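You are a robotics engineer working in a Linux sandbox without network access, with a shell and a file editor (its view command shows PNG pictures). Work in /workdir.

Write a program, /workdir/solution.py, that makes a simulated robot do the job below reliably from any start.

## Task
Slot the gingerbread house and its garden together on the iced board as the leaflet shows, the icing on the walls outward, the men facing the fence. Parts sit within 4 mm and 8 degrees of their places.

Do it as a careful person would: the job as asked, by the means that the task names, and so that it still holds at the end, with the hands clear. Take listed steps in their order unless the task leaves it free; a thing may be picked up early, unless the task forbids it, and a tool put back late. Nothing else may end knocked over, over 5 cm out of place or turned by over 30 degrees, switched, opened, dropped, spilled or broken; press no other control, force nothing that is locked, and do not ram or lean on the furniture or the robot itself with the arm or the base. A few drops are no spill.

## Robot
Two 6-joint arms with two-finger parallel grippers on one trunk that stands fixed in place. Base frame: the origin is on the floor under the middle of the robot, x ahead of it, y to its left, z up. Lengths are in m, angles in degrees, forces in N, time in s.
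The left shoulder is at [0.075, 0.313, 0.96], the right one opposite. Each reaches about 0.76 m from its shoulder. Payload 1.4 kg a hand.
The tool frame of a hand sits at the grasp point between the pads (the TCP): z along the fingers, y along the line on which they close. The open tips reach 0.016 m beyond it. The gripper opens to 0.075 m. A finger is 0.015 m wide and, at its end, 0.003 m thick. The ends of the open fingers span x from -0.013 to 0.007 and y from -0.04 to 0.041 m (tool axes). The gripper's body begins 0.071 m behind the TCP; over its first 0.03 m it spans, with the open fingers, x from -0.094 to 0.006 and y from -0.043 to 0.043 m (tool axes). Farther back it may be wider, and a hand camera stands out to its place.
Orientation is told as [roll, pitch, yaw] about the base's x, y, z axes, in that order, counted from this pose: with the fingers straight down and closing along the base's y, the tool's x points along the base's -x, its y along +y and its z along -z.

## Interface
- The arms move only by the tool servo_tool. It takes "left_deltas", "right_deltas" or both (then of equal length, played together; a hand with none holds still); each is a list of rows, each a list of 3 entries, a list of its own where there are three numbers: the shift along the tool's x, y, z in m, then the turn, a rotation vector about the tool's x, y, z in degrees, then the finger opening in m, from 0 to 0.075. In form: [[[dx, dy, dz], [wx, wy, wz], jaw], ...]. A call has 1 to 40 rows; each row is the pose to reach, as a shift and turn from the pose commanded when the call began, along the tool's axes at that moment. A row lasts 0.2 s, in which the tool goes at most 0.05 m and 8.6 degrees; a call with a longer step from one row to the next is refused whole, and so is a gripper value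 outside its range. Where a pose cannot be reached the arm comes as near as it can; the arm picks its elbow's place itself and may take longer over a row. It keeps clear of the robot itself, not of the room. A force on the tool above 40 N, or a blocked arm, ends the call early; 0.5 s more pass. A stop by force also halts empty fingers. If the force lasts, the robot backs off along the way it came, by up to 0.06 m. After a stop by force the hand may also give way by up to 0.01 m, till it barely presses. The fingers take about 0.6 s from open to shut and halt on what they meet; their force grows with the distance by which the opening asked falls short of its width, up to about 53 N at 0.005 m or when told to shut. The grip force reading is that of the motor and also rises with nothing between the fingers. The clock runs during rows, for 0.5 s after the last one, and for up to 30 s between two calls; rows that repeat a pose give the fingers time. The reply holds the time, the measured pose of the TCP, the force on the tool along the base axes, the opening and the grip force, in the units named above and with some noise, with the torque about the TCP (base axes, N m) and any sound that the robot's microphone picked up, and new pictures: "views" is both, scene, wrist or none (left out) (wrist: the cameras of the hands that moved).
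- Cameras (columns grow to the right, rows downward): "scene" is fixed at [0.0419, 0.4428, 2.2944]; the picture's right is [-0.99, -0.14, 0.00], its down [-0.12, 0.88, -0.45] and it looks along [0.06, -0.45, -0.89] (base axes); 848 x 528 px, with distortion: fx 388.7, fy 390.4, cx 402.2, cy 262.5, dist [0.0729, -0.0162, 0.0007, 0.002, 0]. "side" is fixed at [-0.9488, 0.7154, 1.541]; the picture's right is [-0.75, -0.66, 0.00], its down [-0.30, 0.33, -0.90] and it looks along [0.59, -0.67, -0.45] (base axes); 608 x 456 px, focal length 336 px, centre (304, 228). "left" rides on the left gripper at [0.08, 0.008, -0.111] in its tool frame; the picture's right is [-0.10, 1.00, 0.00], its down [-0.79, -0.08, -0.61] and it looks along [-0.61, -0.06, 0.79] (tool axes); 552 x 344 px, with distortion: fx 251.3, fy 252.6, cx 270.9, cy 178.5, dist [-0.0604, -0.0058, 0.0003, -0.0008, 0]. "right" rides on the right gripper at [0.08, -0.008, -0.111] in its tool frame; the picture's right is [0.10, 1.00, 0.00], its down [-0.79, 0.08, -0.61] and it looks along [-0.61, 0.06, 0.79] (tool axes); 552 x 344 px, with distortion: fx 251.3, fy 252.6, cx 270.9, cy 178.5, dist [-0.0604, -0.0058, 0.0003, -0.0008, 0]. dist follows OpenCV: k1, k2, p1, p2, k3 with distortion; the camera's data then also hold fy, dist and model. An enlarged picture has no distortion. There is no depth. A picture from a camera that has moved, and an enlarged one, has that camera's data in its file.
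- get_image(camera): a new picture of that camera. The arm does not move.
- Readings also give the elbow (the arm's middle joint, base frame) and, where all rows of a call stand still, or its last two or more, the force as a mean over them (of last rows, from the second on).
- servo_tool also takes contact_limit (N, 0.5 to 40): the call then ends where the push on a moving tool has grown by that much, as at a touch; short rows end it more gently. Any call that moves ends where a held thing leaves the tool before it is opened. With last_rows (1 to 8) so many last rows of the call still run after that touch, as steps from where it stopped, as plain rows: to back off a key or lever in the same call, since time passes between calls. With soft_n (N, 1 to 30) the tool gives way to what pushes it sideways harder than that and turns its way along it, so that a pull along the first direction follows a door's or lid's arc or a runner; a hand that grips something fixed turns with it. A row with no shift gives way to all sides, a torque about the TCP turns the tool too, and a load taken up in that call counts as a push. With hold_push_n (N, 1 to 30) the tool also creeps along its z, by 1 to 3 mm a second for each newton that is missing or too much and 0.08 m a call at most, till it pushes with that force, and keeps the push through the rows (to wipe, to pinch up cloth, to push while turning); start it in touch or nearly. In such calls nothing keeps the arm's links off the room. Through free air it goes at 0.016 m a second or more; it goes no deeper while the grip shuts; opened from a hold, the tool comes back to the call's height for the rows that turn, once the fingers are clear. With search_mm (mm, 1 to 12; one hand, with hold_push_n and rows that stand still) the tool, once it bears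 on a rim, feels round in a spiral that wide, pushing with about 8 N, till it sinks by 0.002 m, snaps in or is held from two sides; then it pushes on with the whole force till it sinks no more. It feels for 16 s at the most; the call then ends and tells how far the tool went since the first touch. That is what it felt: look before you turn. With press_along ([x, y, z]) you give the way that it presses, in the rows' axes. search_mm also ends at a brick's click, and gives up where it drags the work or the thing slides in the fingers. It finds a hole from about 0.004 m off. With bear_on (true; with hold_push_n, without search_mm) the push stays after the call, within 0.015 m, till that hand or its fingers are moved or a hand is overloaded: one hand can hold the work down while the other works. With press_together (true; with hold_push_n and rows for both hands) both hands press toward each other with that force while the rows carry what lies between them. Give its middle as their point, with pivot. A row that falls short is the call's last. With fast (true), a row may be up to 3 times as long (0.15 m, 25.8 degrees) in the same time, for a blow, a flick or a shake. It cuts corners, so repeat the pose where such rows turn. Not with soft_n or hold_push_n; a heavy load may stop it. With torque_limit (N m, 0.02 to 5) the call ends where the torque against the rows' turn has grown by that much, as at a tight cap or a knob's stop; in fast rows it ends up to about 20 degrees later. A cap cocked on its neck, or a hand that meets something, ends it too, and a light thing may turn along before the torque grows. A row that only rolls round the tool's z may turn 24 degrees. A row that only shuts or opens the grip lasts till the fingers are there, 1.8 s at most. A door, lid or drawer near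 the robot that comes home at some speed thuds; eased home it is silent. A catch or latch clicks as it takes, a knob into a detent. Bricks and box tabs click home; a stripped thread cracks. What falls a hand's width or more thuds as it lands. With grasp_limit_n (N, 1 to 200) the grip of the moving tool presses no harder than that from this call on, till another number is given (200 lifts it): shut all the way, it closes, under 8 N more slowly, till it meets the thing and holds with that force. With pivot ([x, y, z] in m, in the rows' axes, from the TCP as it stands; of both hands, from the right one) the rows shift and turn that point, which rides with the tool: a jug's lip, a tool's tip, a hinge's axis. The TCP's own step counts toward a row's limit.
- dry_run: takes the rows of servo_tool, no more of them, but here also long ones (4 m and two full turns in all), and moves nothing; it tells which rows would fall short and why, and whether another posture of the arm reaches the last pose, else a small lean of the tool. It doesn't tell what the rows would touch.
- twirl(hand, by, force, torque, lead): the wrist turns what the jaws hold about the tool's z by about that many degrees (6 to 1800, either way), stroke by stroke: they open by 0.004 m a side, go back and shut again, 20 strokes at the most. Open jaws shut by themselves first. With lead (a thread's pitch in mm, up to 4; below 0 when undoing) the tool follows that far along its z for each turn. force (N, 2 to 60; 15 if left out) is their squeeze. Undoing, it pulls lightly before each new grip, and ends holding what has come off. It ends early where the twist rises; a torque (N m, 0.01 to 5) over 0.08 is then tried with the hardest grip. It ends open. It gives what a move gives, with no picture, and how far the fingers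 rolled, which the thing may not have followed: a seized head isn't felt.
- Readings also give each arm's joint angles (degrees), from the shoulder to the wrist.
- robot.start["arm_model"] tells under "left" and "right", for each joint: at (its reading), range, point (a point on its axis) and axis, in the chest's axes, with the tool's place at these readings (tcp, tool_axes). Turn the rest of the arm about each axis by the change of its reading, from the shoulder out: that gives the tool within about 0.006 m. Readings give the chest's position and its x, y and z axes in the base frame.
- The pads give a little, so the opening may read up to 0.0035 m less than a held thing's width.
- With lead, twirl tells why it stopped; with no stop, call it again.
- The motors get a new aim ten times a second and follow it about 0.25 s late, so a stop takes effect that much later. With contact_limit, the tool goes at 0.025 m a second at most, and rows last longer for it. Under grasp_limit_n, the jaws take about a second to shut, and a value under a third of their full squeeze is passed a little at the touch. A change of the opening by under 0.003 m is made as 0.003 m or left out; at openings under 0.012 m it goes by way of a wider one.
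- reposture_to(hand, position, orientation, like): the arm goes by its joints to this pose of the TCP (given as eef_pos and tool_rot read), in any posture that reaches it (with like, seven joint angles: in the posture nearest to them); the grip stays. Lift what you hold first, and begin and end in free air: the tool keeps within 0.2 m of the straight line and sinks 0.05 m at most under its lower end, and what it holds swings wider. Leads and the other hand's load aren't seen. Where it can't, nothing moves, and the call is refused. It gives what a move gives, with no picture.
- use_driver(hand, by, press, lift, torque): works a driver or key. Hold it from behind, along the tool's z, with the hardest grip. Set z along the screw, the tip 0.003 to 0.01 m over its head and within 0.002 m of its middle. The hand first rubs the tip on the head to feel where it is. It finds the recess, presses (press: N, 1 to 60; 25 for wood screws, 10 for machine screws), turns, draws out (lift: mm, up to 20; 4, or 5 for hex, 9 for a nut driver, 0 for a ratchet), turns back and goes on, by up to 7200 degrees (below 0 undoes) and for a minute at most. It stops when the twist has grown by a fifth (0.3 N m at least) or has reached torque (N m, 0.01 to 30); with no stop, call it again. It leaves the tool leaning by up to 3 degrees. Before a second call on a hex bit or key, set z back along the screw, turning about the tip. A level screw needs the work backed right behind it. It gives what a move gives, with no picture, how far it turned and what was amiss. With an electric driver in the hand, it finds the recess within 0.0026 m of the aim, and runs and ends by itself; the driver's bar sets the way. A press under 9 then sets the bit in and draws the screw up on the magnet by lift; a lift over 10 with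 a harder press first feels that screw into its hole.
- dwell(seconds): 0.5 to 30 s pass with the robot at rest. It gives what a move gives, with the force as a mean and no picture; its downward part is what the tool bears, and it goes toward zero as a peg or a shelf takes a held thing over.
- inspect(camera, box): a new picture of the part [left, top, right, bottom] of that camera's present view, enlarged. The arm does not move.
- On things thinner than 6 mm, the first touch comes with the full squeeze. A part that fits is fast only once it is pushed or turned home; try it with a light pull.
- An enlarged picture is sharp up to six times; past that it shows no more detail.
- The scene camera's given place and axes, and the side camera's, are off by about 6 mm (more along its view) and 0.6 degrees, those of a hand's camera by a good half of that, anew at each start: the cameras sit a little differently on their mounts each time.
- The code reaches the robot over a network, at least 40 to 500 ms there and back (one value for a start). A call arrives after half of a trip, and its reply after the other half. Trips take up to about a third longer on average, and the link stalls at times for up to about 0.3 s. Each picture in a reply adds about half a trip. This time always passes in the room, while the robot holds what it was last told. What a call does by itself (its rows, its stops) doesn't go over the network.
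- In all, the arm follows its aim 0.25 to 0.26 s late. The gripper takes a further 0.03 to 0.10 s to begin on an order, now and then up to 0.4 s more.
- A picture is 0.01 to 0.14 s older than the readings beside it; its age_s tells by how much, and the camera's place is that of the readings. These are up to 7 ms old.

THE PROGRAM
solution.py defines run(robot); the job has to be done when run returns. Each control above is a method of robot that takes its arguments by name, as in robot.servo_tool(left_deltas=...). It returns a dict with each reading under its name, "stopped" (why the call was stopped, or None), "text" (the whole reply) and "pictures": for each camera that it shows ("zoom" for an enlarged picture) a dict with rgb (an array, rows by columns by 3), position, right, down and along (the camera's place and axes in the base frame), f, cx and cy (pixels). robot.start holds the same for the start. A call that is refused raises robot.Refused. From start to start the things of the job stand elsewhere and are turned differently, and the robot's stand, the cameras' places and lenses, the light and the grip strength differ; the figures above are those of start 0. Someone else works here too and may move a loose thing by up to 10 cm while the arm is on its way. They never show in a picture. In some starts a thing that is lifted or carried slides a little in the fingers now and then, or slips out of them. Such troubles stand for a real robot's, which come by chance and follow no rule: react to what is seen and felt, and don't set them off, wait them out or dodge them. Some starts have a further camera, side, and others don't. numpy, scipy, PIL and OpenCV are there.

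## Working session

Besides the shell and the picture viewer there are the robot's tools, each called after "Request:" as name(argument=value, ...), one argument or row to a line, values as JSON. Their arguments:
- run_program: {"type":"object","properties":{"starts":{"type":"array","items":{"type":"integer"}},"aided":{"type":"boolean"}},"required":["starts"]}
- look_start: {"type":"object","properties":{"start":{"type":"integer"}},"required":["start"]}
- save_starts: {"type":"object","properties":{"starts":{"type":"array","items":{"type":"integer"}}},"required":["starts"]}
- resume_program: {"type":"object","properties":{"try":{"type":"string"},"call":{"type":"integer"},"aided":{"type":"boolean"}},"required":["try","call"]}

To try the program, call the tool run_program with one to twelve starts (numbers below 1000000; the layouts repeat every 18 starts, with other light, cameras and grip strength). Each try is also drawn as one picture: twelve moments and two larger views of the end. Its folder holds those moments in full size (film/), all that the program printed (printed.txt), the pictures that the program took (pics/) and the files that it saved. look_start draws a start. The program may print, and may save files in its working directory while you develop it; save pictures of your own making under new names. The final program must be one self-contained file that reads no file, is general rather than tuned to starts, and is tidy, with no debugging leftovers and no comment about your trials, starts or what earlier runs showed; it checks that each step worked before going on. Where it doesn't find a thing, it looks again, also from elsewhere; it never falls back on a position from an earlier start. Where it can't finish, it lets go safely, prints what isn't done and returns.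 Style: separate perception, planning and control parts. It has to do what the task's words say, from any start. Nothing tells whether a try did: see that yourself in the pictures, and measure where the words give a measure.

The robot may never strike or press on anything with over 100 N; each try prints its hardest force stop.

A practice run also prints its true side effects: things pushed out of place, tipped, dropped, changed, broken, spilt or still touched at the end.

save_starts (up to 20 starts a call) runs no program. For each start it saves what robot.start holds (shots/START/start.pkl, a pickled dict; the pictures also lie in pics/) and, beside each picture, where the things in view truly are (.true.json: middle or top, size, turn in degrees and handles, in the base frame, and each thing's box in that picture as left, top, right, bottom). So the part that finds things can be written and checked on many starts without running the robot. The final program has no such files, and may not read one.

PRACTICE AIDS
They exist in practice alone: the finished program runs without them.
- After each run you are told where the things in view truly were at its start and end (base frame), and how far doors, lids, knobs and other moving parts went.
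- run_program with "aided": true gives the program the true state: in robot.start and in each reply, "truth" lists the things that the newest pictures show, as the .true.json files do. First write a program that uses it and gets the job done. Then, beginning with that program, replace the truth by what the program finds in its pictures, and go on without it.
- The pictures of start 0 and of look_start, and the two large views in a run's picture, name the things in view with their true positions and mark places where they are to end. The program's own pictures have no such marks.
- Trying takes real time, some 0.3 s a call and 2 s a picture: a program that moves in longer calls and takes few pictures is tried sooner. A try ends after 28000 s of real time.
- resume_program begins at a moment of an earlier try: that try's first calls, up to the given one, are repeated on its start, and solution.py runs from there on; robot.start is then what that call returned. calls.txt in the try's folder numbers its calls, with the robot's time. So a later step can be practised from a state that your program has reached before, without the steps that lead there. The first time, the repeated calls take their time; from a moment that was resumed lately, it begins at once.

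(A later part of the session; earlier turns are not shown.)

```bash
cd /workdir && cat src/f_control.py
```

```text
# ======================================================================================
# Control
# ======================================================================================

FRICTION = np.array([0.38, 0.79, 0.9, 0.74, 0.65, 0.68]) * DEG
SAG = np.array([0, 0.11, 0.14, 0.04, 0, 0]) * DEG
BACKLASH = np.array([0.16, 0.07, 0.03, 0.08, 0.1, 0.1]) * DEG
STIFFNESS = np.array([80, 80, 80, 10, 10, 10])
TOUCH_FORCE, SLAB_GRIP_FORCE = 7, 50
# The narrowest opening at which the fingers stop without touching: they hold a biscuit between them as in a cage.
CAGE = 0.0122


class Friction:
    """By how much each joint trails its command. A Kalman filter learns how that differs from the usual: as a part
    that stays the same and as a part that goes with the way in which the joint turns."""

    def __init__(self):
        self.extra, self.covariance = np.zeros((6, 2)), np.array([np.eye(2)] * 6) * (0.15 * DEG) ** 2

    def lag(self, joints, way):
        """The shoulder and the wrist trail more as they bear more."""
        upper_arm, hand = np.sin(joints[1]), np.sin(joints[1:4].sum())
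        band = FRICTION + np.array([0, 0.83 * upper_arm + 0.18 * hand, 0, 0.4 * hand, 0, 0]) * DEG
        return self.extra[:, 0] - SAG + way * (band + self.extra[:, 1])

    def learn(self, way, short):
        """A move in free air has ended so far short of its aim."""
        slopes = np.c_[np.ones(6), way] * (np.abs(way) > 0.99)[:, None]
        self.covariance += np.eye(2) * (0.01 * DEG) ** 2
        shared = (self.covariance @ slopes[..., None])[..., 0]
        variance = np.maximum((shared * slopes).sum(1) + (0.14 * DEG) ** 2, (short / 2.5) ** 2)
        self.extra += shared * (short / variance)[:, None]
        self.covariance -= shared[:, :, None] * shared[:, None] / variance[:, None, None]


class Arm:
    """One arm. Goals are true poses of the tool; joint offsets, backlash and friction are allowed for here."""

    def __init__(self, robot, name):
        self.robot, self.name, self.side = robot, name, SIDES[name]
        self.tool = Body(name + " hand", GRIPPER)
        self.camera = Body("camera", None, CAMERA_MOUNTS[name], self.tool)
        self.hold = Body("hold", None, None, self.tool)
        self.offsets, self.residual = np.zeros(6), np.eye(4)
        self.play, self.friction = np.zeros(6), Friction()
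        self.motors = joint_angles(self.side, self._reported(robot.start))
        self.command, self.jaw, self.squeeze = None, WIDE_OPEN, TOUCH_FORCE
        self.load = self.pinch = self.way_out = None
        self.read(robot.start)

    @property
    def links(self):
        return self.motors - self.play

    @property
    def joints(self):
        return self.links + self.offsets

    @property
    def held(self):
        """The pose of the held part in the tool's frame."""
        return self.hold.local @ self.load.local

    def _reported(self, reply):
        roll, pitch, yaw = np.array(reply[self.name + "_tool_rot"]) * DEG
        return pose(*reply[self.name + "_eef_pos"], yaw, pitch, roll) @ FINGERS_DOWN

    def _turn_motors(self, motors):
        self.play = np.clip(self.play + motors - self.motors, -BACKLASH, BACKLASH)
        self.motors = motors

    def read(self, reply):
        self._turn_motors(joint_angles(self.side, self._reported(reply)))
        self.opening = reply[self.name + "_grip_width"]
        self.reckon()

    def reckon(self):
        """Set the tool's pose from the joints and from what the last picture showed."""
        self.tool.local = tool_pose(self.side, self.joints) @ self.residual

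    def correct(self, T):
        """A picture shows that the tool is at this pose."""
        self.residual = inverse(tool_pose(self.side, self.joints)) @ T
        self.reckon()

    def solve(self, T):
        """Joint angles for one pose of the tool or for an array of them."""
        return joint_angles(self.side, T @ inverse(self.residual))

    def margin(self, joints):
        """Degrees by which the joints keep off their stops, or as much as the hand's room from the trunk is worth."""
        motors = joints - self.offsets
        return np.min([joint_margin(motors), joint_margin(joints) + 3, trunk_room(self.side, motors) * 650 - 4], axis=0)

    def within_range(self, joints):
        return np.clip(joints, *(JOINT_RANGE + [3 * DEG, -3 * DEG] + self.offsets[:, None]).T)

    def _take_command(self):
        """Rows count from the commanded pose, so make that known: command the pose at which the arm is."""
        self.command = self.motors - SAG
        T = tool_pose(self.side, self.command)
        angles = Rotation.from_matrix((T @ FINGERS_DOWN)[:3, :3]).as_euler("xyz", degrees=True)
        try:
            self.read(self.robot.reposture_to(hand=self.name, position=T[:3, 3].tolist(), orientation=angles.tolist()))
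        except self.robot.Refused:
            pass

    def _send(self, commands):
        """Play joint commands, a row each, or more rows where a step is too long for one."""
        if self.command is None:
            self._take_command()
        rows = [self.command]
        for command in np.clip(commands, *(JOINT_RANGE + [0.5 * DEG, -0.5 * DEG]).T):
            step = gap(*tool_pose(self.side, np.array([rows[-1], command])))
            count = 1 + int(max(np.linalg.norm(step[:3]) / 0.044, np.linalg.norm(step[3:]) / (7.6 * DEG)))
            rows += list(np.linspace(rows[-1], command, count + 1)[1:])
        for first in range(1, len(rows), 40):
            origin, *poses = tool_pose(self.side, np.array(rows[first - 1:first + 40]))
            deltas = [[step[:3].tolist(), (step[3:] / DEG).tolist(), self.jaw]
                      for step in (gap(origin, T) for T in poses)]
            try:
                reply = self.robot.servo_tool(**{self.name + "_deltas": deltas}, views="none",
                                              grasp_limit_n=self.squeeze)
            except self.robot.Refused as refusal:
                self.command = None
                raise Setback(f"the {self.name} arm refused ({refusal})") from None
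            if reply["stopped"] or "short" in reply["text"]:
                self.command = None
                self.read(reply)
                raise Setback(f"the {self.name} arm stopped ({reply['stopped'] or 'it fell short'})")
        self.command = rows[-1]
        return reply

    def follow(self, path, free=False):
        """Pass through joint angles, a row each. `free` tells that nothing is touched on the way."""
        way, last, motors, commands = np.zeros(6), self.joints, [], []
        for joints in path:
            way = np.clip(way + (joints - last) / (0.1 * DEG), -1, 1)
            motors.append(joints - self.offsets + BACKLASH * way + self.play * (1 - np.abs(way)))
            commands.append(motors[-1] + self.friction.lag(joints, way))
            last = joints
        reply = self._send(commands + commands[-1:])
        for passed in motors[:-2]:
            self._turn_motors(passed)
        self.read(reply)
        if free:
            self.friction.learn(way, motors[-1] - self.motors)

    def line(self, goal, pace=0.012, free=False):
        """Go straight to a goal, `pace` metres in a row."""
        start = self.tool.world
        step = gap(start, goal)
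        count = 1 + int(max(np.linalg.norm(step[:3]), np.linalg.norm(step[3:]) * 0.12) / pace)
        poses = np.array([start @ from_step(step * k / count) for k in range(1, count + 1)])
        self.follow(self.within_range(self.solve(poses)), free)

    def settle(self, goal, points, tolerance):
        """In free air, bring points that ride on the tool to their places at `goal`."""
        for _ in range(2):
            if np.linalg.norm(apply(goal, points) - apply(self.tool.world, points), axis=1).max() > tolerance:
                self.line(goal, free=True)

    def push(self, point, steps):
        """Pass through (pose, force, rows): at each pose, press on with the force at a point that rides on the tool."""
        path = [self.joints]
        for T, force, rows in steps:
            joints, local = self.solve(T), force @ T[:3, :3]
            bend = np.r_[local, np.cross(point, local)] @ jacobian(self.side, joints) / STIFFNESS
            path += list(np.linspace(path[-1], joints + bend, rows + 1)[1:])
        self.follow(self.within_range(np.array(path[1:])))

    def drag(self, poses):
        """Take something that slides on the table through poses of the tool, pulling harder where it trails."""
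        pull, limit = np.zeros(3), np.array([18, 18, 2.5])
        for number, T in enumerate([*poses, *[poses[-1]] * 5]):
            goal = self.solve(T)
            slopes = (np.kron(np.eye(2), T[:3, :3]) @ jacobian(self.side, goal))[[0, 1, 5]]
            self.follow(np.linspace(self.joints, goal, 5)[1:] + pull @ slopes / STIFFNESS)
            behind = slopes @ (goal - self.joints)
            if (np.abs(behind) > [0.06, 0.06, 30 * DEG]).any():
                raise Setback("it does not slide")
            if number >= len(poses) - 1 and (np.abs(behind) < [0.005, 0.005, 2 * DEG]).all():
                break
            pull = np.clip(pull + 0.9 * np.linalg.solve(slopes / STIFFNESS @ slopes.T, behind), -limit, limit)

    def shut(self, width, squeeze):
        """Shut the fingers softly on something of this width, and only then squeeze it, step by step."""
        self.set_jaw(0)
        if not self.grips(width):
            raise Setback(f"the fingers shut to {self.opening / MM:.0f} mm instead of {width / MM:.0f}")
        for self.squeeze in np.linspace(TOUCH_FORCE, squeeze, 4)[1:].tolist():
            self.read(self._send([self.command]))

    def grips(self, width):
        return -0.0045 < self.opening - width < 0.002

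    def take(self, part, grip, firmly=True):
        """Shut the fingers on a part that they have come to in a grip, or just cage it. It rides on the tool now."""
        target = part.world @ grip.pose
        if firmly:
            self.shut(grip.pinch.width, grip.pinch.squeeze)
        else:
            self.set_jaw(CAGE)
        off = gap(target, self.tool.world) * [1, 0, 1, 0, 1, 0]
        self.load, self.pinch, self.hold.local = part, grip.pinch, np.eye(4)
        part.parent, part.local, part.seat = self.hold, inverse(grip.pose @ from_step(off)), None

    def reach_in(self, target, clear, play, dip=0.0):
        """Come in on a pose from where it is clear, with the finger tips within `play` of their way."""
        tips, way = np.array([[0, 0, 0.01]]), unit(clear)
        self.line(shifted(target, clear), free=True)
        self.settle(shifted(target, clear), tips, play)
        self.way_out = shifted(target, clear)
        for goal in (shifted(target, clear / 2), target):
            self.line(goal, pace=0.007)
            if (self.tool.world - goal)[:3, 3] @ way > 0.005:
                raise Setback("the fingers have met something")
        self.settle(shifted(target, -dip * way), tips, 0.0018 - dip / 2)

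    def back_out(self):
        """Leave a tight place by the way that was kept for it."""
        if self.way_out is not None:
            way_out, self.way_out = self.way_out, None
            self.line(way_out, pace=0.007)

    def rest(self):
        """Stand still, pushing on nothing."""
        self.read(self._send([self.motors - SAG]))

    def set_jaw(self, opening):
        self.rest()
        self.jaw, self.squeeze = float(min(opening, WIDE_OPEN)), TOUCH_FORCE
        for _ in range(5):
            before = self.opening
            self.read(self._send([self.command]))
            if abs(self.opening - opening) < 0.002 or abs(self.opening - before) < 0.0005:
                break


class Seating:
    """Works a held part down into its place. Heights, shifts and forces are in the axes of that place."""

    PRESS, NUDGE = 1.6, 1.8

    def __init__(self, arm, part, slab, goal):
        self.arm, self.part, self.slab, self.goal = arm, part, slab, goal
        self.slant, self.aim, self.final = Slant(), np.zeros(3), slab.shape is BOARD
        self.slack = 0.003 if self.final else 0.006

    def tool(self, height, shift=0.0, turn=(0, 0, 0), corner=np.zeros(3)):
        """The tool's pose with the part so high over its place, shifted, and turned about a corner."""
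        moved = from_step(np.r_[corner + self.aim + shift + height * UP, turn]) @ pose(*-corner)
        return self.slab.world @ self.goal @ moved @ inverse(self.arm.held)

    def slanted(self, slant, height, share=1.0):
        return self.tool(height, -slant.setbacks.sum(0), slant.turn * share, slant.corner)

    def start(self, height):
        return self.slanted(self.slant, height)

    def offset(self):
        """How far the corner that goes first is from its place."""
        return apply(inverse(self.slab.world @ self.goal) @ self.part.world, self.slant.corner) - self.slant.corner

    def height(self):
        return self.offset()[2]

    def push(self, steps):
        axes = (self.slab.world @ self.goal)[:3, :3]
        self.arm.push(apply(self.arm.held, self.slant.corner), [(T, axes @ force, rows) for T, force, rows in steps])

    def sink(self, level, slant, presses=()):
        """Go down step by step to a height. Returns False if the part sticks above it, also to a light press
        and to these harder ones."""
        step, forces, stage = max(0.0045, self.part.kind.entry / 6), (0, self.PRESS, *presses), 0
        while self.height() > level + 0.002:
            before, force = self.height(), forces[stage]
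            height = max(before - (0.002 if force else step), level - 0.001)
            self.push([(self.slanted(slant, height), -force * UP, 2 if force <= self.PRESS else 4)])
            if before - self.height() > min(step, before - level) / 2:
                stage *= force > self.PRESS
            elif force == forces[-1]:
                return False
            else:
                stage += 1
        return True

    def hover(self):
        """Hold the part, slanted, just over its opening. Returns whether it gets there."""
        height = self.part.kind.entry + 0.005
        self.arm.line(self.start(max(height, self.height() - 0.008)), pace=0.008)
        if not self.sink(height + 0.002, self.slant):
            return False
        self.arm.settle(self.start(height), apply(self.arm.held, self.part.kind.foot), 0.003)
        return True

    def enter(self):
        """Set the low corner into the opening, slide it up to the sides, and set the part upright."""
        slant, level = self.slant, self.part.kind.entry
        shift, down = -slant.setbacks.sum(0), -self.PRESS * UP
        steps = [(self.start(level - 0.002), 0 * UP, 3), (self.start(level - 0.002), down / 2, 1)]
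        for way, setback in zip(slant.ways, slant.setbacks):
            shift = shift + setback + way * MM
            T = self.tool(level - 0.0025, shift, slant.turn, slant.corner)
            steps += [(T, self.NUDGE * way + down / 2, 4), (T, self.NUDGE * way + down / 2, 1),
                      (T, 0.3 * self.NUDGE * way + down, 2)]
        upright = self.tool(level - 0.004, shift, corner=slant.corner)
        self.push(steps + [(upright, 0.3 * self.NUDGE * slant.ways.sum(0) + down, 4)])

    def allow_for_slide(self):
        """A part that meets something just above its opening has slid down in the fingers by so much.
        Returns False if it is too high for that."""
        above = self.height() - self.part.kind.entry
        if 0.003 < above < 0.016:
            down = -above * (self.slab.world @ self.goal)[:3, 2] @ self.arm.tool.world[:3, :3]
            self.arm.hold.local = shifted(self.arm.hold.local, down)
        return above < 0.016

    def sweep(self, way):
        """A part has come to lie on top of its pegs. Set it down well to one side and slide it across under a light
        press: the pegs go along as far as their play lets them, and then it finds them."""
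        way = way * np.copysign(1, self.offset() @ way)
        self.arm.line(self.tool(self.part.kind.entry + 0.005, self.offset() * [1, 1, 0]), pace=0.005)
        self.aim = -0.006 * way
        if self.hover():
            self.sink(0, Slant())
            for reach in np.arange(-2, 15, 4) * MM:
                if self.height() < self.slack or self.offset() @ way < reach - 0.011:
                    break
                onward = self.tool(self.height() - 0.002, reach * way - self.aim)
                self.push([(onward, self.PRESS * (0.4 * way - UP), 5)])
            self.aim = -0.0015 * way
            self.arm.line(self.tool(self.height()), pace=0.003)
            self.sink(0, Slant())

    def work_home(self):
        """Bring the part in; where it sticks, lift it a little and try beside that spot. Returns whether it is home."""
        kind, slides = self.part.kind, len(self.slant.ways) > 0
        lead = self.final * self.part.follows() @ self.goal[:3, :3] * [1, 1, 0]
        for self.aim in lead + kind.pecks:
            if self.height() < kind.entry - 0.009:
                self.arm.line(self.tool(self.height() + 0.006), pace=0.004)
            elif not (self.hover() or slides and self.allow_for_slide() and self.hover()):
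                return False
            elif slides:
                self.enter()
            self.sink(0, Slant(), kind.presses if self.height() < kind.entry + 0.002 else ())
            if self.height() < self.slack:
                return True
        if kind.pegged and self.final:
            self.sweep(kind.ridge)
        return self.height() < self.slack

    def lies_home(self):
        """Whether all of the part's foot is down in its place."""
        foot = self.part.kind.foot
        off = apply(inverse(self.slab.world @ self.goal) @ self.part.world, foot) - foot
        return off[:, 2].max() < self.slack + 0.0005 and np.abs(off).max() < 0.008

    def set_straight(self):
        """Bring the top of a part that is home to where it belongs, and with it the parts that it rests on. As these
        have play, go a little past that."""
        self.aim, self.slant = np.zeros(3), Slant()
        height = self.height()
        off = (self.arm.tool.world - self.tool(height))[:3, 3] @ (self.slab.world @ self.goal)[:3, :3] * [1, 1, 0]
        self.aim = -off / max(4, np.linalg.norm(off) / 0.002)
        for _ in range(3):
            if np.linalg.norm((self.tool(self.height()) - self.arm.tool.world)[:3, 3]) > 0.0013:
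                self.arm.line(self.tool(height), pace=0.003)
```

```bash
cd /workdir && cat src/b_kit.py
```

```text
# ======================================================================================
# The kit: shapes of its parts, and their places in the racks and on the board (mm)
# ======================================================================================
# A biscuit's frame: origin in the middle of its foot, x along it, z up, icing toward -y.
# The board's frame: origin in the middle of its top, x along it, the fence toward -y.
# A rack's frame: origin on its top under the gable, axes as those of the biscuits in it.

WHITE, WOOD, GINGER, RED, GREEN, CANDY, STRIPE, BLACK = range(8)
THICK = 7.0
SLOT = 8.0
SLOT_DEPTH = 12.0
ROOF_PITCH = 40 * DEG
APEX = 125.0


def mirrored(half):
    return [*half, *((-x, y) for x, y in half[::-1] if x != 0)]


def rectangle(x, y, width, depth):
    return [(x + a * width / 2, y + b * depth / 2) for a, b in ((-1, -1), (1, -1), (1, 1), (-1, 1))]


def arc(x, y, radius, first=0, last=345, count=24):
    return [(x + radius * np.cos(a), y + radius * np.sin(a)) for a in np.linspace(first, last, count) * DEG]


def biscuit(half, holes=(), colour=GINGER):
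    return Shape(Prism(mirrored(half), holes, "y", -THICK / 2, THICK / 2, colour))


def on_slope(down, out):
    """The point of a gable's outline that lies so far down from its apex and so far out from its slope."""
    cos, sin = np.cos(ROOF_PITCH), np.sin(ROOF_PITCH)
    return down * cos + out * sin, APEX - down * sin + out * cos


def gable(holes):
    peg = [on_slope(*p) for p in ((30.5, 0), (30.5, 7), (28, 10), (21, 10), (18.5, 7), (18.5, 0))]
    return biscuit([(55, 0), (56, 2), (56, 78), (44.2, 87.9), (44.2, 48), (35.8, 48), (35.8, 84), (34.5, 96),
                    *peg, (0, APEX)], holes)


def rack_shape(side, slots):
    holes = [arc(side * x, y, 6.7) if length is None else rectangle(side * x, y, length, SLOT)
             for x, y, length in slots]
    return Shape(Prism(rectangle(side * 45, -110, 240, 280), holes, "z", -17, 0, WOOD))


DOOR_GABLE = gable([mirrored([(12, 12), *arc(0, 47, 12, 0, 90, 4)[:-1], (0, 59)])])
WINDOW_GABLE = gable([])
WALL = biscuit([(30.6, 0), (31.8, 4), (31.8, 36), (40.2, 36), (40.2, 4), (41.4, 0), (52, 0), (52, 72)])
DOOR = biscuit([(11.5, 0), (12.5, 2), *arc(0, 44.5, 12.5, 0, 90, 5)[:-1], (0, 57)], colour=RED)
SHORT_TREE = biscuit([(13, 0), (14, 2), (14, 20), (28, 20), (17.8, 42.6), (22.8, 42.6), (12, 68), (5.4, 68),
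                      (4.2, 64), (4.2, 44)], colour=GREEN)
TALL_TREE = biscuit([(4.2, 32), (4.2, 4), (5.4, 0), (14, 0), (14, 8), (28, 8), (17.8, 30.6), (22.8, 30.6),
                     (12.5, 54.6), (17, 54.6), (0, 86)], colour=GREEN)
MAN = biscuit([(15, 0), (16, 2), (16, 15), (15, 16), (9.2, 42), *arc(18.5, 48.2, 6.2, -90, 90, 5), (5.5, 54.4),
               *arc(0, 66, 11.8, -50, 90, 7)[:-1], (0, 77.8)], [[(-3, 15), (3, 15), (0, 27)]])
FENCE = biscuit([(37, 0), (38, 2), (38, 36), (28.5, 46), (19, 36), (9.5, 46), (0, 36)])
POST = Shape(Prism(arc(0, 0, 6), [], "z", 0, 60, CANDY))
RIDGE_STICK = Shape(Prism(arc(0, 0, 6), [], "x", -50, 50, CANDY))
# A roof's frame: origin in the middle of its underside, x toward the eave, y along the ridge.
ROOF_HOLE, KNOB = -20.0, -5.0
ROOF = Shape(Prism(rectangle(0, 0, 86, 112), [rectangle(ROOF_HOLE, y, 14.3, 9.2) for y in (-36, 36)], "z", 0, THICK,
                   GINGER),
             Prism(arc(KNOB, 0, 10), [], "z", THICK, 20, RED), Prism(arc(KNOB, 0, 8), [], "z", 20, 23, RED))

BOARD_SLOTS = [(0, 76, 113.4, SLOT), (0, 4, 113.4, SLOT), (19, -17, SLOT, 26.2), (-108, 35, 29.2, SLOT),
               (108, 20, 33.2, SLOT), (-70, -45, 33.2, SLOT), (-88, -90, 77.4, SLOT), (88, -90, 77.4, SLOT)]
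BOARD = Shape(Prism([p for x, y, a in ((128, 98, 0), (-128, 98, 90), (-128, -98, 180), (128, -98, 270))
                     for p in arc(x, y, 12, a, a + 90, 4)],
                    [rectangle(*slot) for slot in BOARD_SLOTS] + [arc(x, -90, 6.7) for x in (-28, 28)],
                    "z", -SLOT_DEPTH, 0, WHITE))
RACK_SLOTS = [(0, 0, 114), (0, -60, 106), (115, -60, 33.2), (-15, -115, 78), (135, -115, None), (115, 0, 29.5)]
RACKS = {"left": rack_shape(1, RACK_SLOTS + [(70, -115, 26.5)]), "right": rack_shape(-1, RACK_SLOTS)}
# The room that the fingers leave to the rails of the ridge stick's cradle, on the right rack.
CRADLE = Shape(Prism(rectangle(-115, -195, 21, 56), [], "z", -17, 7, WOOD), spacing=10)


# Where the fingers can pinch a slab to slide it: x, y, the width between them, and how high their tips are.
BOARD_HANDLES = [(0, 40, 64, -9), (-40, 40, 64, -9), (40, 40, 64, -9), (-70, -67.5, 37, -9), (-70, -102, 16, -9),
                 (70, -102, 16, -9)]
RACK_HANDLES = [(5, -115, THICK, 8), (30, -30, 52, -9), (5, -87.5, 47, -9)]


class Slab(Body):
    """The board or a rack: it lies loose on the table, its top `height` above it."""

    def __init__(self, name, shape, height, handles):
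        super().__init__(name, shape)
        self.height, self.handles = height * MM, np.array(handles) * MM
        self.found, self.lay_at = False, None

    def covers(self, point):
        local = apply(inverse(self.world), point)[:2]
        return bool(((local > self.shape.box[0, :2]) & (local < self.shape.box[1, :2])).all())


class Slant:
    """A way into an opening: one corner of the foot goes first, set back from its place, and is then slid up to
    one side of the opening after another. Each slide is given by its heading, the corner's distance from the
    part's middle that way, the setback, and the angle by which the part leans that way."""

    def __init__(self, *slides):
        heading, reach, setback, lean = np.array(slides, float).reshape(-1, 4).T[..., None]
        self.ways = np.c_[np.cos(heading * DEG), np.sin(heading * DEG), 0 * heading]
        self.corner, self.setbacks = (self.ways * reach * MM).sum(0), self.ways * setback * MM
        self.turn = (np.cross(UP, self.ways) * lean * DEG).sum(0)


def corners_first(foot):
    """The four slants of a small biscuit with a foot of this half width."""
    tip = np.arctan(1.75 / foot) / DEG + 1
    return [Slant((across, THICK / 2, 3.5, 8), (along, foot, 2.5, tip)) for across in (90, 270) for along in (0, 180)]


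EDGES_FIRST = [Slant((across, THICK / 2, 3.5, 8)) for across in (90, 270)]


class Pinch:
    """A way to hold a part (mm, degrees).

    spots: where (x, z) the fingers may take it; width and squeeze: what is then between them, and with what force.
    side: the roll and pitch from the part's z to the line along which the hand comes. headings, tilt: its turns
    about that line, and its greatest lean. spares: by how much more the fingers open, best first. They keep `room`
    from other things; below 0 they may graze what the part lies on. slip: how the part may shift in them.
    tips: if given, their very ends take the spot, and reach so far past it; they feel `dip` farther for the floor.
    """

    def __init__(self, shape, spots, width=THICK, squeeze=18, side=(0, 0), headings=(0, 180), tilt=55,
                 spares=(24, 16, 9), room=1, slip=((5, 0.7, 5), (1, 6, 1.5)), tips=None, dip=0):
        self.width, self.squeeze, self.room, self.dip = width * MM, squeeze, room * MM, dip * MM
        self.openings, self.slip, self.thin = np.add(width, spares) * MM, spread(*slip), width == THICK
        frame, grips, costs = pose(roll=side[0] * DEG, pitch=side[1] * DEG), [], []
        self.way = frame[:3, 2]
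        for x, z in spots:
            for heading in headings:
                for lean in range(-tilt, tilt + 1, 5):
                    spot = placed(x, 0, z) @ frame
                    grip = pose(yaw=heading * DEG) @ pose(pitch=lean * DEG) @ FINGERS_DOWN
                    if tips is not None:
                        grip, fingers = grip @ pose(z=-0.011), gripper_points(self.openings[-1])
                        grip[2, 3] -= apply(grip, fingers)[:, 2].min() + tips * MM
                        if shape.distance(apply(spot @ grip, fingers)).min() < 0:
                            continue
                    grips.append(spot @ grip)
                    costs.append(0.12 * abs(lean) + 0.08 * max(abs(x) - abs(spots[0][0]), 0))
        self.grips, self.costs = np.array(grips), np.array(costs)
        self.clear = self.way * ((shape.points @ self.way).max() - (self.grips[:, :3, 3] @ self.way).min() + 0.022)


def by_edges(shape, width, *spots, across=0, spares=(16, 9), tips=5.5):
    """The pinches by which a part is picked up when it lies flat, on its front or on its back. They span much of it,
    as a narrow pinch would squash it out of shape."""
    slip = (4, 1.5, 4), (6, 8, 4)
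    return [Pinch(shape, spots, width, 14, (roll, across), (90, 270), 40, spares, -3, slip, tips, 1.5)
            for roll in (90, -90)]


def by_faces(shape):
    """The pinches of a biscuit by its faces from all round it, beginning at its foot."""
    inside = box_points(*shape.box * [1, 0, 1], 1.5 * MM)
    inside, pinches = inside[shape.distance(inside) < -0.0033] / MM, []
    for pitch in (180, 135, -135, 90, -90, 45, -45):
        depth = inside @ pose(pitch=pitch * DEG)[:3, 2]
        rim = inside[depth > depth.max() - 1][:, ::2]
        shares = np.array([0.5, 0.15, 0.85] if np.ptp(rim, axis=0).max() > 16 else [0.5])
        pinches.append(Pinch(shape, rim[(shares * len(rim)).astype(int)], side=(0, pitch), tilt=45))
    return pinches


class Kind:
    """How one kind of part is held and put in (mm, degrees).

    pinch: how it is held to put it in; edges: how it is picked up if it lies flat. turns, rolls: turns about its z
    and its x that leave it as it was. It comes down along its z: it is clear of everything `rise` above its place,
    and meets its opening `entry` above it, at one of the `slants`. Where it sticks, it is tried at the `pecks` (x, y)
    beside that. pegged: it goes over pegs. presses: the forces to try if it is a tight fit. joint: the point at which
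    it meets the parts under it. play: the spread of its pose when it is in its place. leans: how far it may lean once
    it has tipped in its slot. ridge: the axis along which it shifts when the gables under it have tipped.
    stances: the roll and pitch at which it may lie about, first the one at which it lies flat.
    """

    def __init__(self, shape, pinch, edges=(), slants=(Slant(),), turns=(0,), rolls=(0,), rise=22, entry=SLOT_DEPTH,
                 pecks=(), pegged=False, presses=(), joint=(0, 0, 34), play=((0.5, 0.5, 0.4), (2, 0.4, 0.5)),
                 leans=(6, 12), ridge=None, stances=((90, 0), (0, 0), (22, 0), (45, 0), (68, 0), (108, 0), (0, 90))):
        self.shape, self.pinch, self.slants, self.pegged, self.ridge = shape, pinch, slants, pegged, ridge
        self.pinches = [pinch, *(by_faces(shape) if pinch.thin else ()), *edges]
        self.rise, self.entry, self.joint = rise * MM, entry * MM, np.array(joint) * MM
        self.pecks = np.array([(x, y, 0) for x, y in ((0, 0), *pecks)]) * MM
        self.play, self.leans, self.presses = spread(*play), np.array(leans) * DEG, presses
        self.turns = np.array([pose(yaw=turn * DEG, roll=roll * DEG) for turn in turns for roll in rolls])
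        corners = box_points(shape.box[0], [*shape.box[1, :2], shape.box[0, 2]], 1)
        self.foot = np.array([(ROOF_HOLE, y, 0) for y in (-36, 36)]) * MM if pegged else corners
        self.one_sided = len(turns) == 1 and shape is not ROOF
        self.stances = [self._lying(*stance) for stance in stances]
        level = ((0, 0), (90, 0), (-90, 0), (0, 90), (0, -90)) if edges else ((0, 0),)
        self.resting = [self._lying(*stance) for stance in level]

    def _lying(self, roll, pitch):
        """The part's pose when it lies at these angles with its middle over the origin of a level frame."""
        T = pose(pitch=pitch * DEG, roll=roll * DEG)
        return shifted(T, -np.r_[apply(T, self.shape.middle)[:2], apply(T, self.shape.points)[:, 2].min()])

    def leanings(self):
        """The poses, from its seat, in which it may be left when it has tipped, or the parts under it have."""
        if self.ridge is not None:
            return [pose(*self.ridge * shift * MM) for shift in (-4.5, 4.5, -9, 9, -13.5, 13.5)]
        return [pose(z=0.006, roll=side * lean) @ pose(z=-0.006) for lean in self.leans for side in (-1, 1)]

    def hangings(self):
        """The poses, from its seat, in which it may be left too high: all of it, or either end."""
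        depth, size = min(self.entry, SLOT_DEPTH * MM), np.ptp(self.shape.box, axis=0)[:2]
        tip = np.eye(3)[1 - size.argmax()] * min(depth / size.max(), 8 * DEG)
        return [pose(z=depth), *(from_step(np.r_[UP * depth / 2, side * tip]) for side in (0, -1, 1))]


class Part(Body):
    """A piece of the kit. `home` is its place in its hand's rack and `goal` its place on the board, where it may
    rest on other parts and lie over still others. `seat` is the place in which it now sits, if any. It is `checked`
    if it has been seen to sit well on the board since it was last touched."""

    def __init__(self, name, kind, hand, home, goal, rests_on=(), lies_over=()):
        super().__init__(name, kind.shape)
        self.kind, self.hand, self.goal = kind, hand, goal
        self.rests_on, self.covers = rests_on, [*rests_on, *lies_over]
        self.lies = self.shape in (ROOF, RIDGE_STICK)
        self.home = placed(SIDES[hand] * home[0], *home[1:])
        self.found, self.checked, self.lost_at = False, False, None
        self.seat = None if self.lies else self.home

    @property
    def fitted(self):
        return self.seat is not None and self.parent.shape is BOARD

    @property
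    def middle(self):
        return apply(self.world, self.shape.middle)

    def follows(self):
        """The shift by which the parts that it rests on have taken its goal along."""
        point = apply(self.goal, self.kind.joint)
        moves = [apply(each.local @ inverse(each.seat), point) - point for each in self.rests_on if each.fitted]
        return np.mean(moves or [0 * point], axis=0) * [1, 1, 0]

    def misplacement(self):
        """How far its middle is from that of its seat, and the turn between them, in the seat's axes."""
        off, middle = inverse(self.seat) @ self.local, self.shape.middle
        return apply(off, middle) - middle, to_step(off)[3:]

    def is_down(self):
        shift, turn = self.misplacement()
        loose = np.eye(3)[1] if self.kind.ridge is None else self.kind.ridge
        aside = np.linalg.norm((shift * (1 - 0.7 * loose))[:2])
        return abs(shift[2]) < 0.003 and aside < 0.005 and abs(turn[1]) < 6 * DEG

    def sits(self):
        shift, turn = self.misplacement()
        upright = (abs(turn[0]) < self.kind.leans / 2).all()
        return np.linalg.norm(shift) < 0.003 and np.linalg.norm(turn) < 5 * DEG and upright


def kit_kinds():
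    """Each kind of part, by its shape."""
    either_way, any_way, (x_axis, y_axis, _) = (0, 180), range(0, 360, 15), np.eye(3)
    kinds = [
        *(Kind(shape, Pinch(shape, [(0, 113)]), by_edges(shape, 71.6, (0, 60), (0, 72), spares=(3.4,)),
               EDGES_FIRST, leans=(3.5, 7.5, 11.5)) for shape in (DOOR_GABLE, WINDOW_GABLE)),
        Kind(WALL, Pinch(WALL, [(0, 66), (-12, 66), (12, 66)]), by_edges(WALL, 63.6, (0, 18), (0, 10), spares=(4.5,)),
             [Slant((90, 0, 1, 0))], rise=94, entry=44, pecks=((1.8, 0), (-1.8, 0)),
             play=((0.8, 0.6, 0.6), (1.2, 0.6, 0.6))),
        Kind(DOOR, Pinch(DOOR, [(0, 52), (-5, 52), (5, 52), (-9, 50), (9, 50)]),
             by_edges(DOOR, 25, (0, 36), (0, 12)) + by_edges(DOOR, 57, (0, 28.5), across=90),
             corners_first(11.5), either_way),
        Kind(ROOF, Pinch(ROOF, [(KNOB, 23)], 20, 13, headings=any_way, tilt=40, slip=((4, 0.7, 4), (2, 4, 3))),
             rise=24, entry=10, pegged=True, joint=(ROOF_HOLE, 0, 8), play=((1.2, 2.5, 0.8), (0.7, 1.2, 0.8)),
             leans=(), ridge=y_axis, stances=((0, 0), (22, 0), (-22, 0), (0, 22), (0, -22))),
        Kind(RIDGE_STICK,
             Pinch(RIDGE_STICK, [(x, 0) for x in (0, -18, 18, -37, 37, -44, 44)], 12, tilt=40, room=-2.5, tips=5),
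             turns=either_way, rolls=(0, -10, 10, -20, 20), rise=20, entry=4, joint=(0, 0, 0),
             play=((3, 1, 1), (0, 1, 1)), leans=(), ridge=x_axis, stances=((0, 0), (0, 16))),
        Kind(SHORT_TREE, Pinch(SHORT_TREE, [(0, 48), (-17, 42), (17, 42)]),
             by_edges(SHORT_TREE, 56, (0, 21)) + by_edges(SHORT_TREE, 28, (0, 8)) + by_edges(SHORT_TREE, 45.6, (0, 43)),
             corners_first(13), either_way),
        Kind(TALL_TREE, Pinch(TALL_TREE, [(0, 76)]),
             by_edges(TALL_TREE, 56, (0, 9)) + by_edges(TALL_TREE, 45.6, (0, 31)) + by_edges(TALL_TREE, 34, (0, 55)),
             turns=either_way, rise=66, entry=56, pecks=((1.6, 1.6), (-1.6, -1.6), (1.6, -1.6), (-1.6, 1.6)),
             play=((0.8, 0.8, 0.5), (1.5, 1.5, 2))),
        Kind(MAN, Pinch(MAN, [(0, 68)]),
             by_edges(MAN, 49.4, (0, 48.2)) + by_edges(MAN, 32, (0, 9)) + by_edges(MAN, 23.6, (0, 66)),
             corners_first(15)),
        Kind(FENCE, Pinch(FENCE, [(0, 35)]),
             by_edges(FENCE, 46, (-9.5, 23), (9.5, 23), (-28.5, 23), (28.5, 23), across=90), EDGES_FIRST, either_way),
        Kind(POST, Pinch(POST, [(0, 52)], 12, 24, headings=any_way, tilt=30),
             by_edges(POST, 12, (0, 14), (0, 30), (0, 46), tips=6),
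             [Slant((heading, 6, 3, 14)) for heading in range(0, 360, 45)], any_way, pecks=((0, 1.5), (0, -1.5)),
             play=((0.5, 0.5, 1), (2.5, 2.5, 0)), leans=(), presses=(5, 8, 11, 14))]
    return {kind.shape: kind for kind in kinds}


def kit_parts():
    """All parts, in the order in which the leaflet puts them together."""
    kinds, foot = kit_kinds(), -SLOT_DEPTH
    slope = placed(0, 0, APEX + foot) @ pose(pitch=ROOF_PITCH) @ placed(24.5 - ROOF_HOLE, 0)
    gables = [Part("door gable", kinds[DOOR_GABLE], "left", (0, 0, foot), placed(0, 4, foot)),
              Part("window gable", kinds[WINDOW_GABLE], "right", (0, 0, foot), placed(0, 76, foot, 180))]
    walls = [Part("left wall", kinds[WALL], "left", (0, -60, foot), placed(-40, 40, 0, -90), gables),
             Part("right wall", kinds[WALL], "right", (0, -60, foot), placed(40, 40, 0, 90), gables)]
    roofs = [Part("left roof", kinds[ROOF], "left", (0, -190, 0, 0), placed(0, 40, 0, 180) @ slope, gables, walls)]
    roofs += [Part("right roof", kinds[ROOF], "right", (0, -190, 0, 0), placed(0, 40) @ slope, roofs[:1])]
    trunk = Part("short tree", kinds[SHORT_TREE], "left", (115, 0, foot), placed(-108, 35, foot))
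    return [
        *gables,
        *walls,
        Part("door", kinds[DOOR], "left", (70, -115, foot), placed(19, -17, foot, 90)),
        *roofs,
        Part("ridge stick", kinds[RIDGE_STICK], "right", (115, -195, 6, 90), placed(0, 40, APEX + foot + 7, 90), roofs),
        trunk,
        Part("tall tree", kinds[TALL_TREE], "right", (115, 0, foot), placed(-108, 35, 0, 90), [trunk]),
        Part("left man", kinds[MAN], "left", (115, -60, foot), placed(-70, -45, foot)),
        Part("right man", kinds[MAN], "right", (115, -60, foot), placed(108, 20, foot)),
        Part("left fence", kinds[FENCE], "left", (-15, -115, foot), placed(-88, -90, foot)),
        Part("right fence", kinds[FENCE], "right", (-15, -115, foot), placed(88, -90, foot)),
        Part("left post", kinds[POST], "left", (135, -115, foot), placed(-28, -90, foot)),
        Part("right post", kinds[POST], "right", (135, -115, foot), placed(28, -90, foot))]
```

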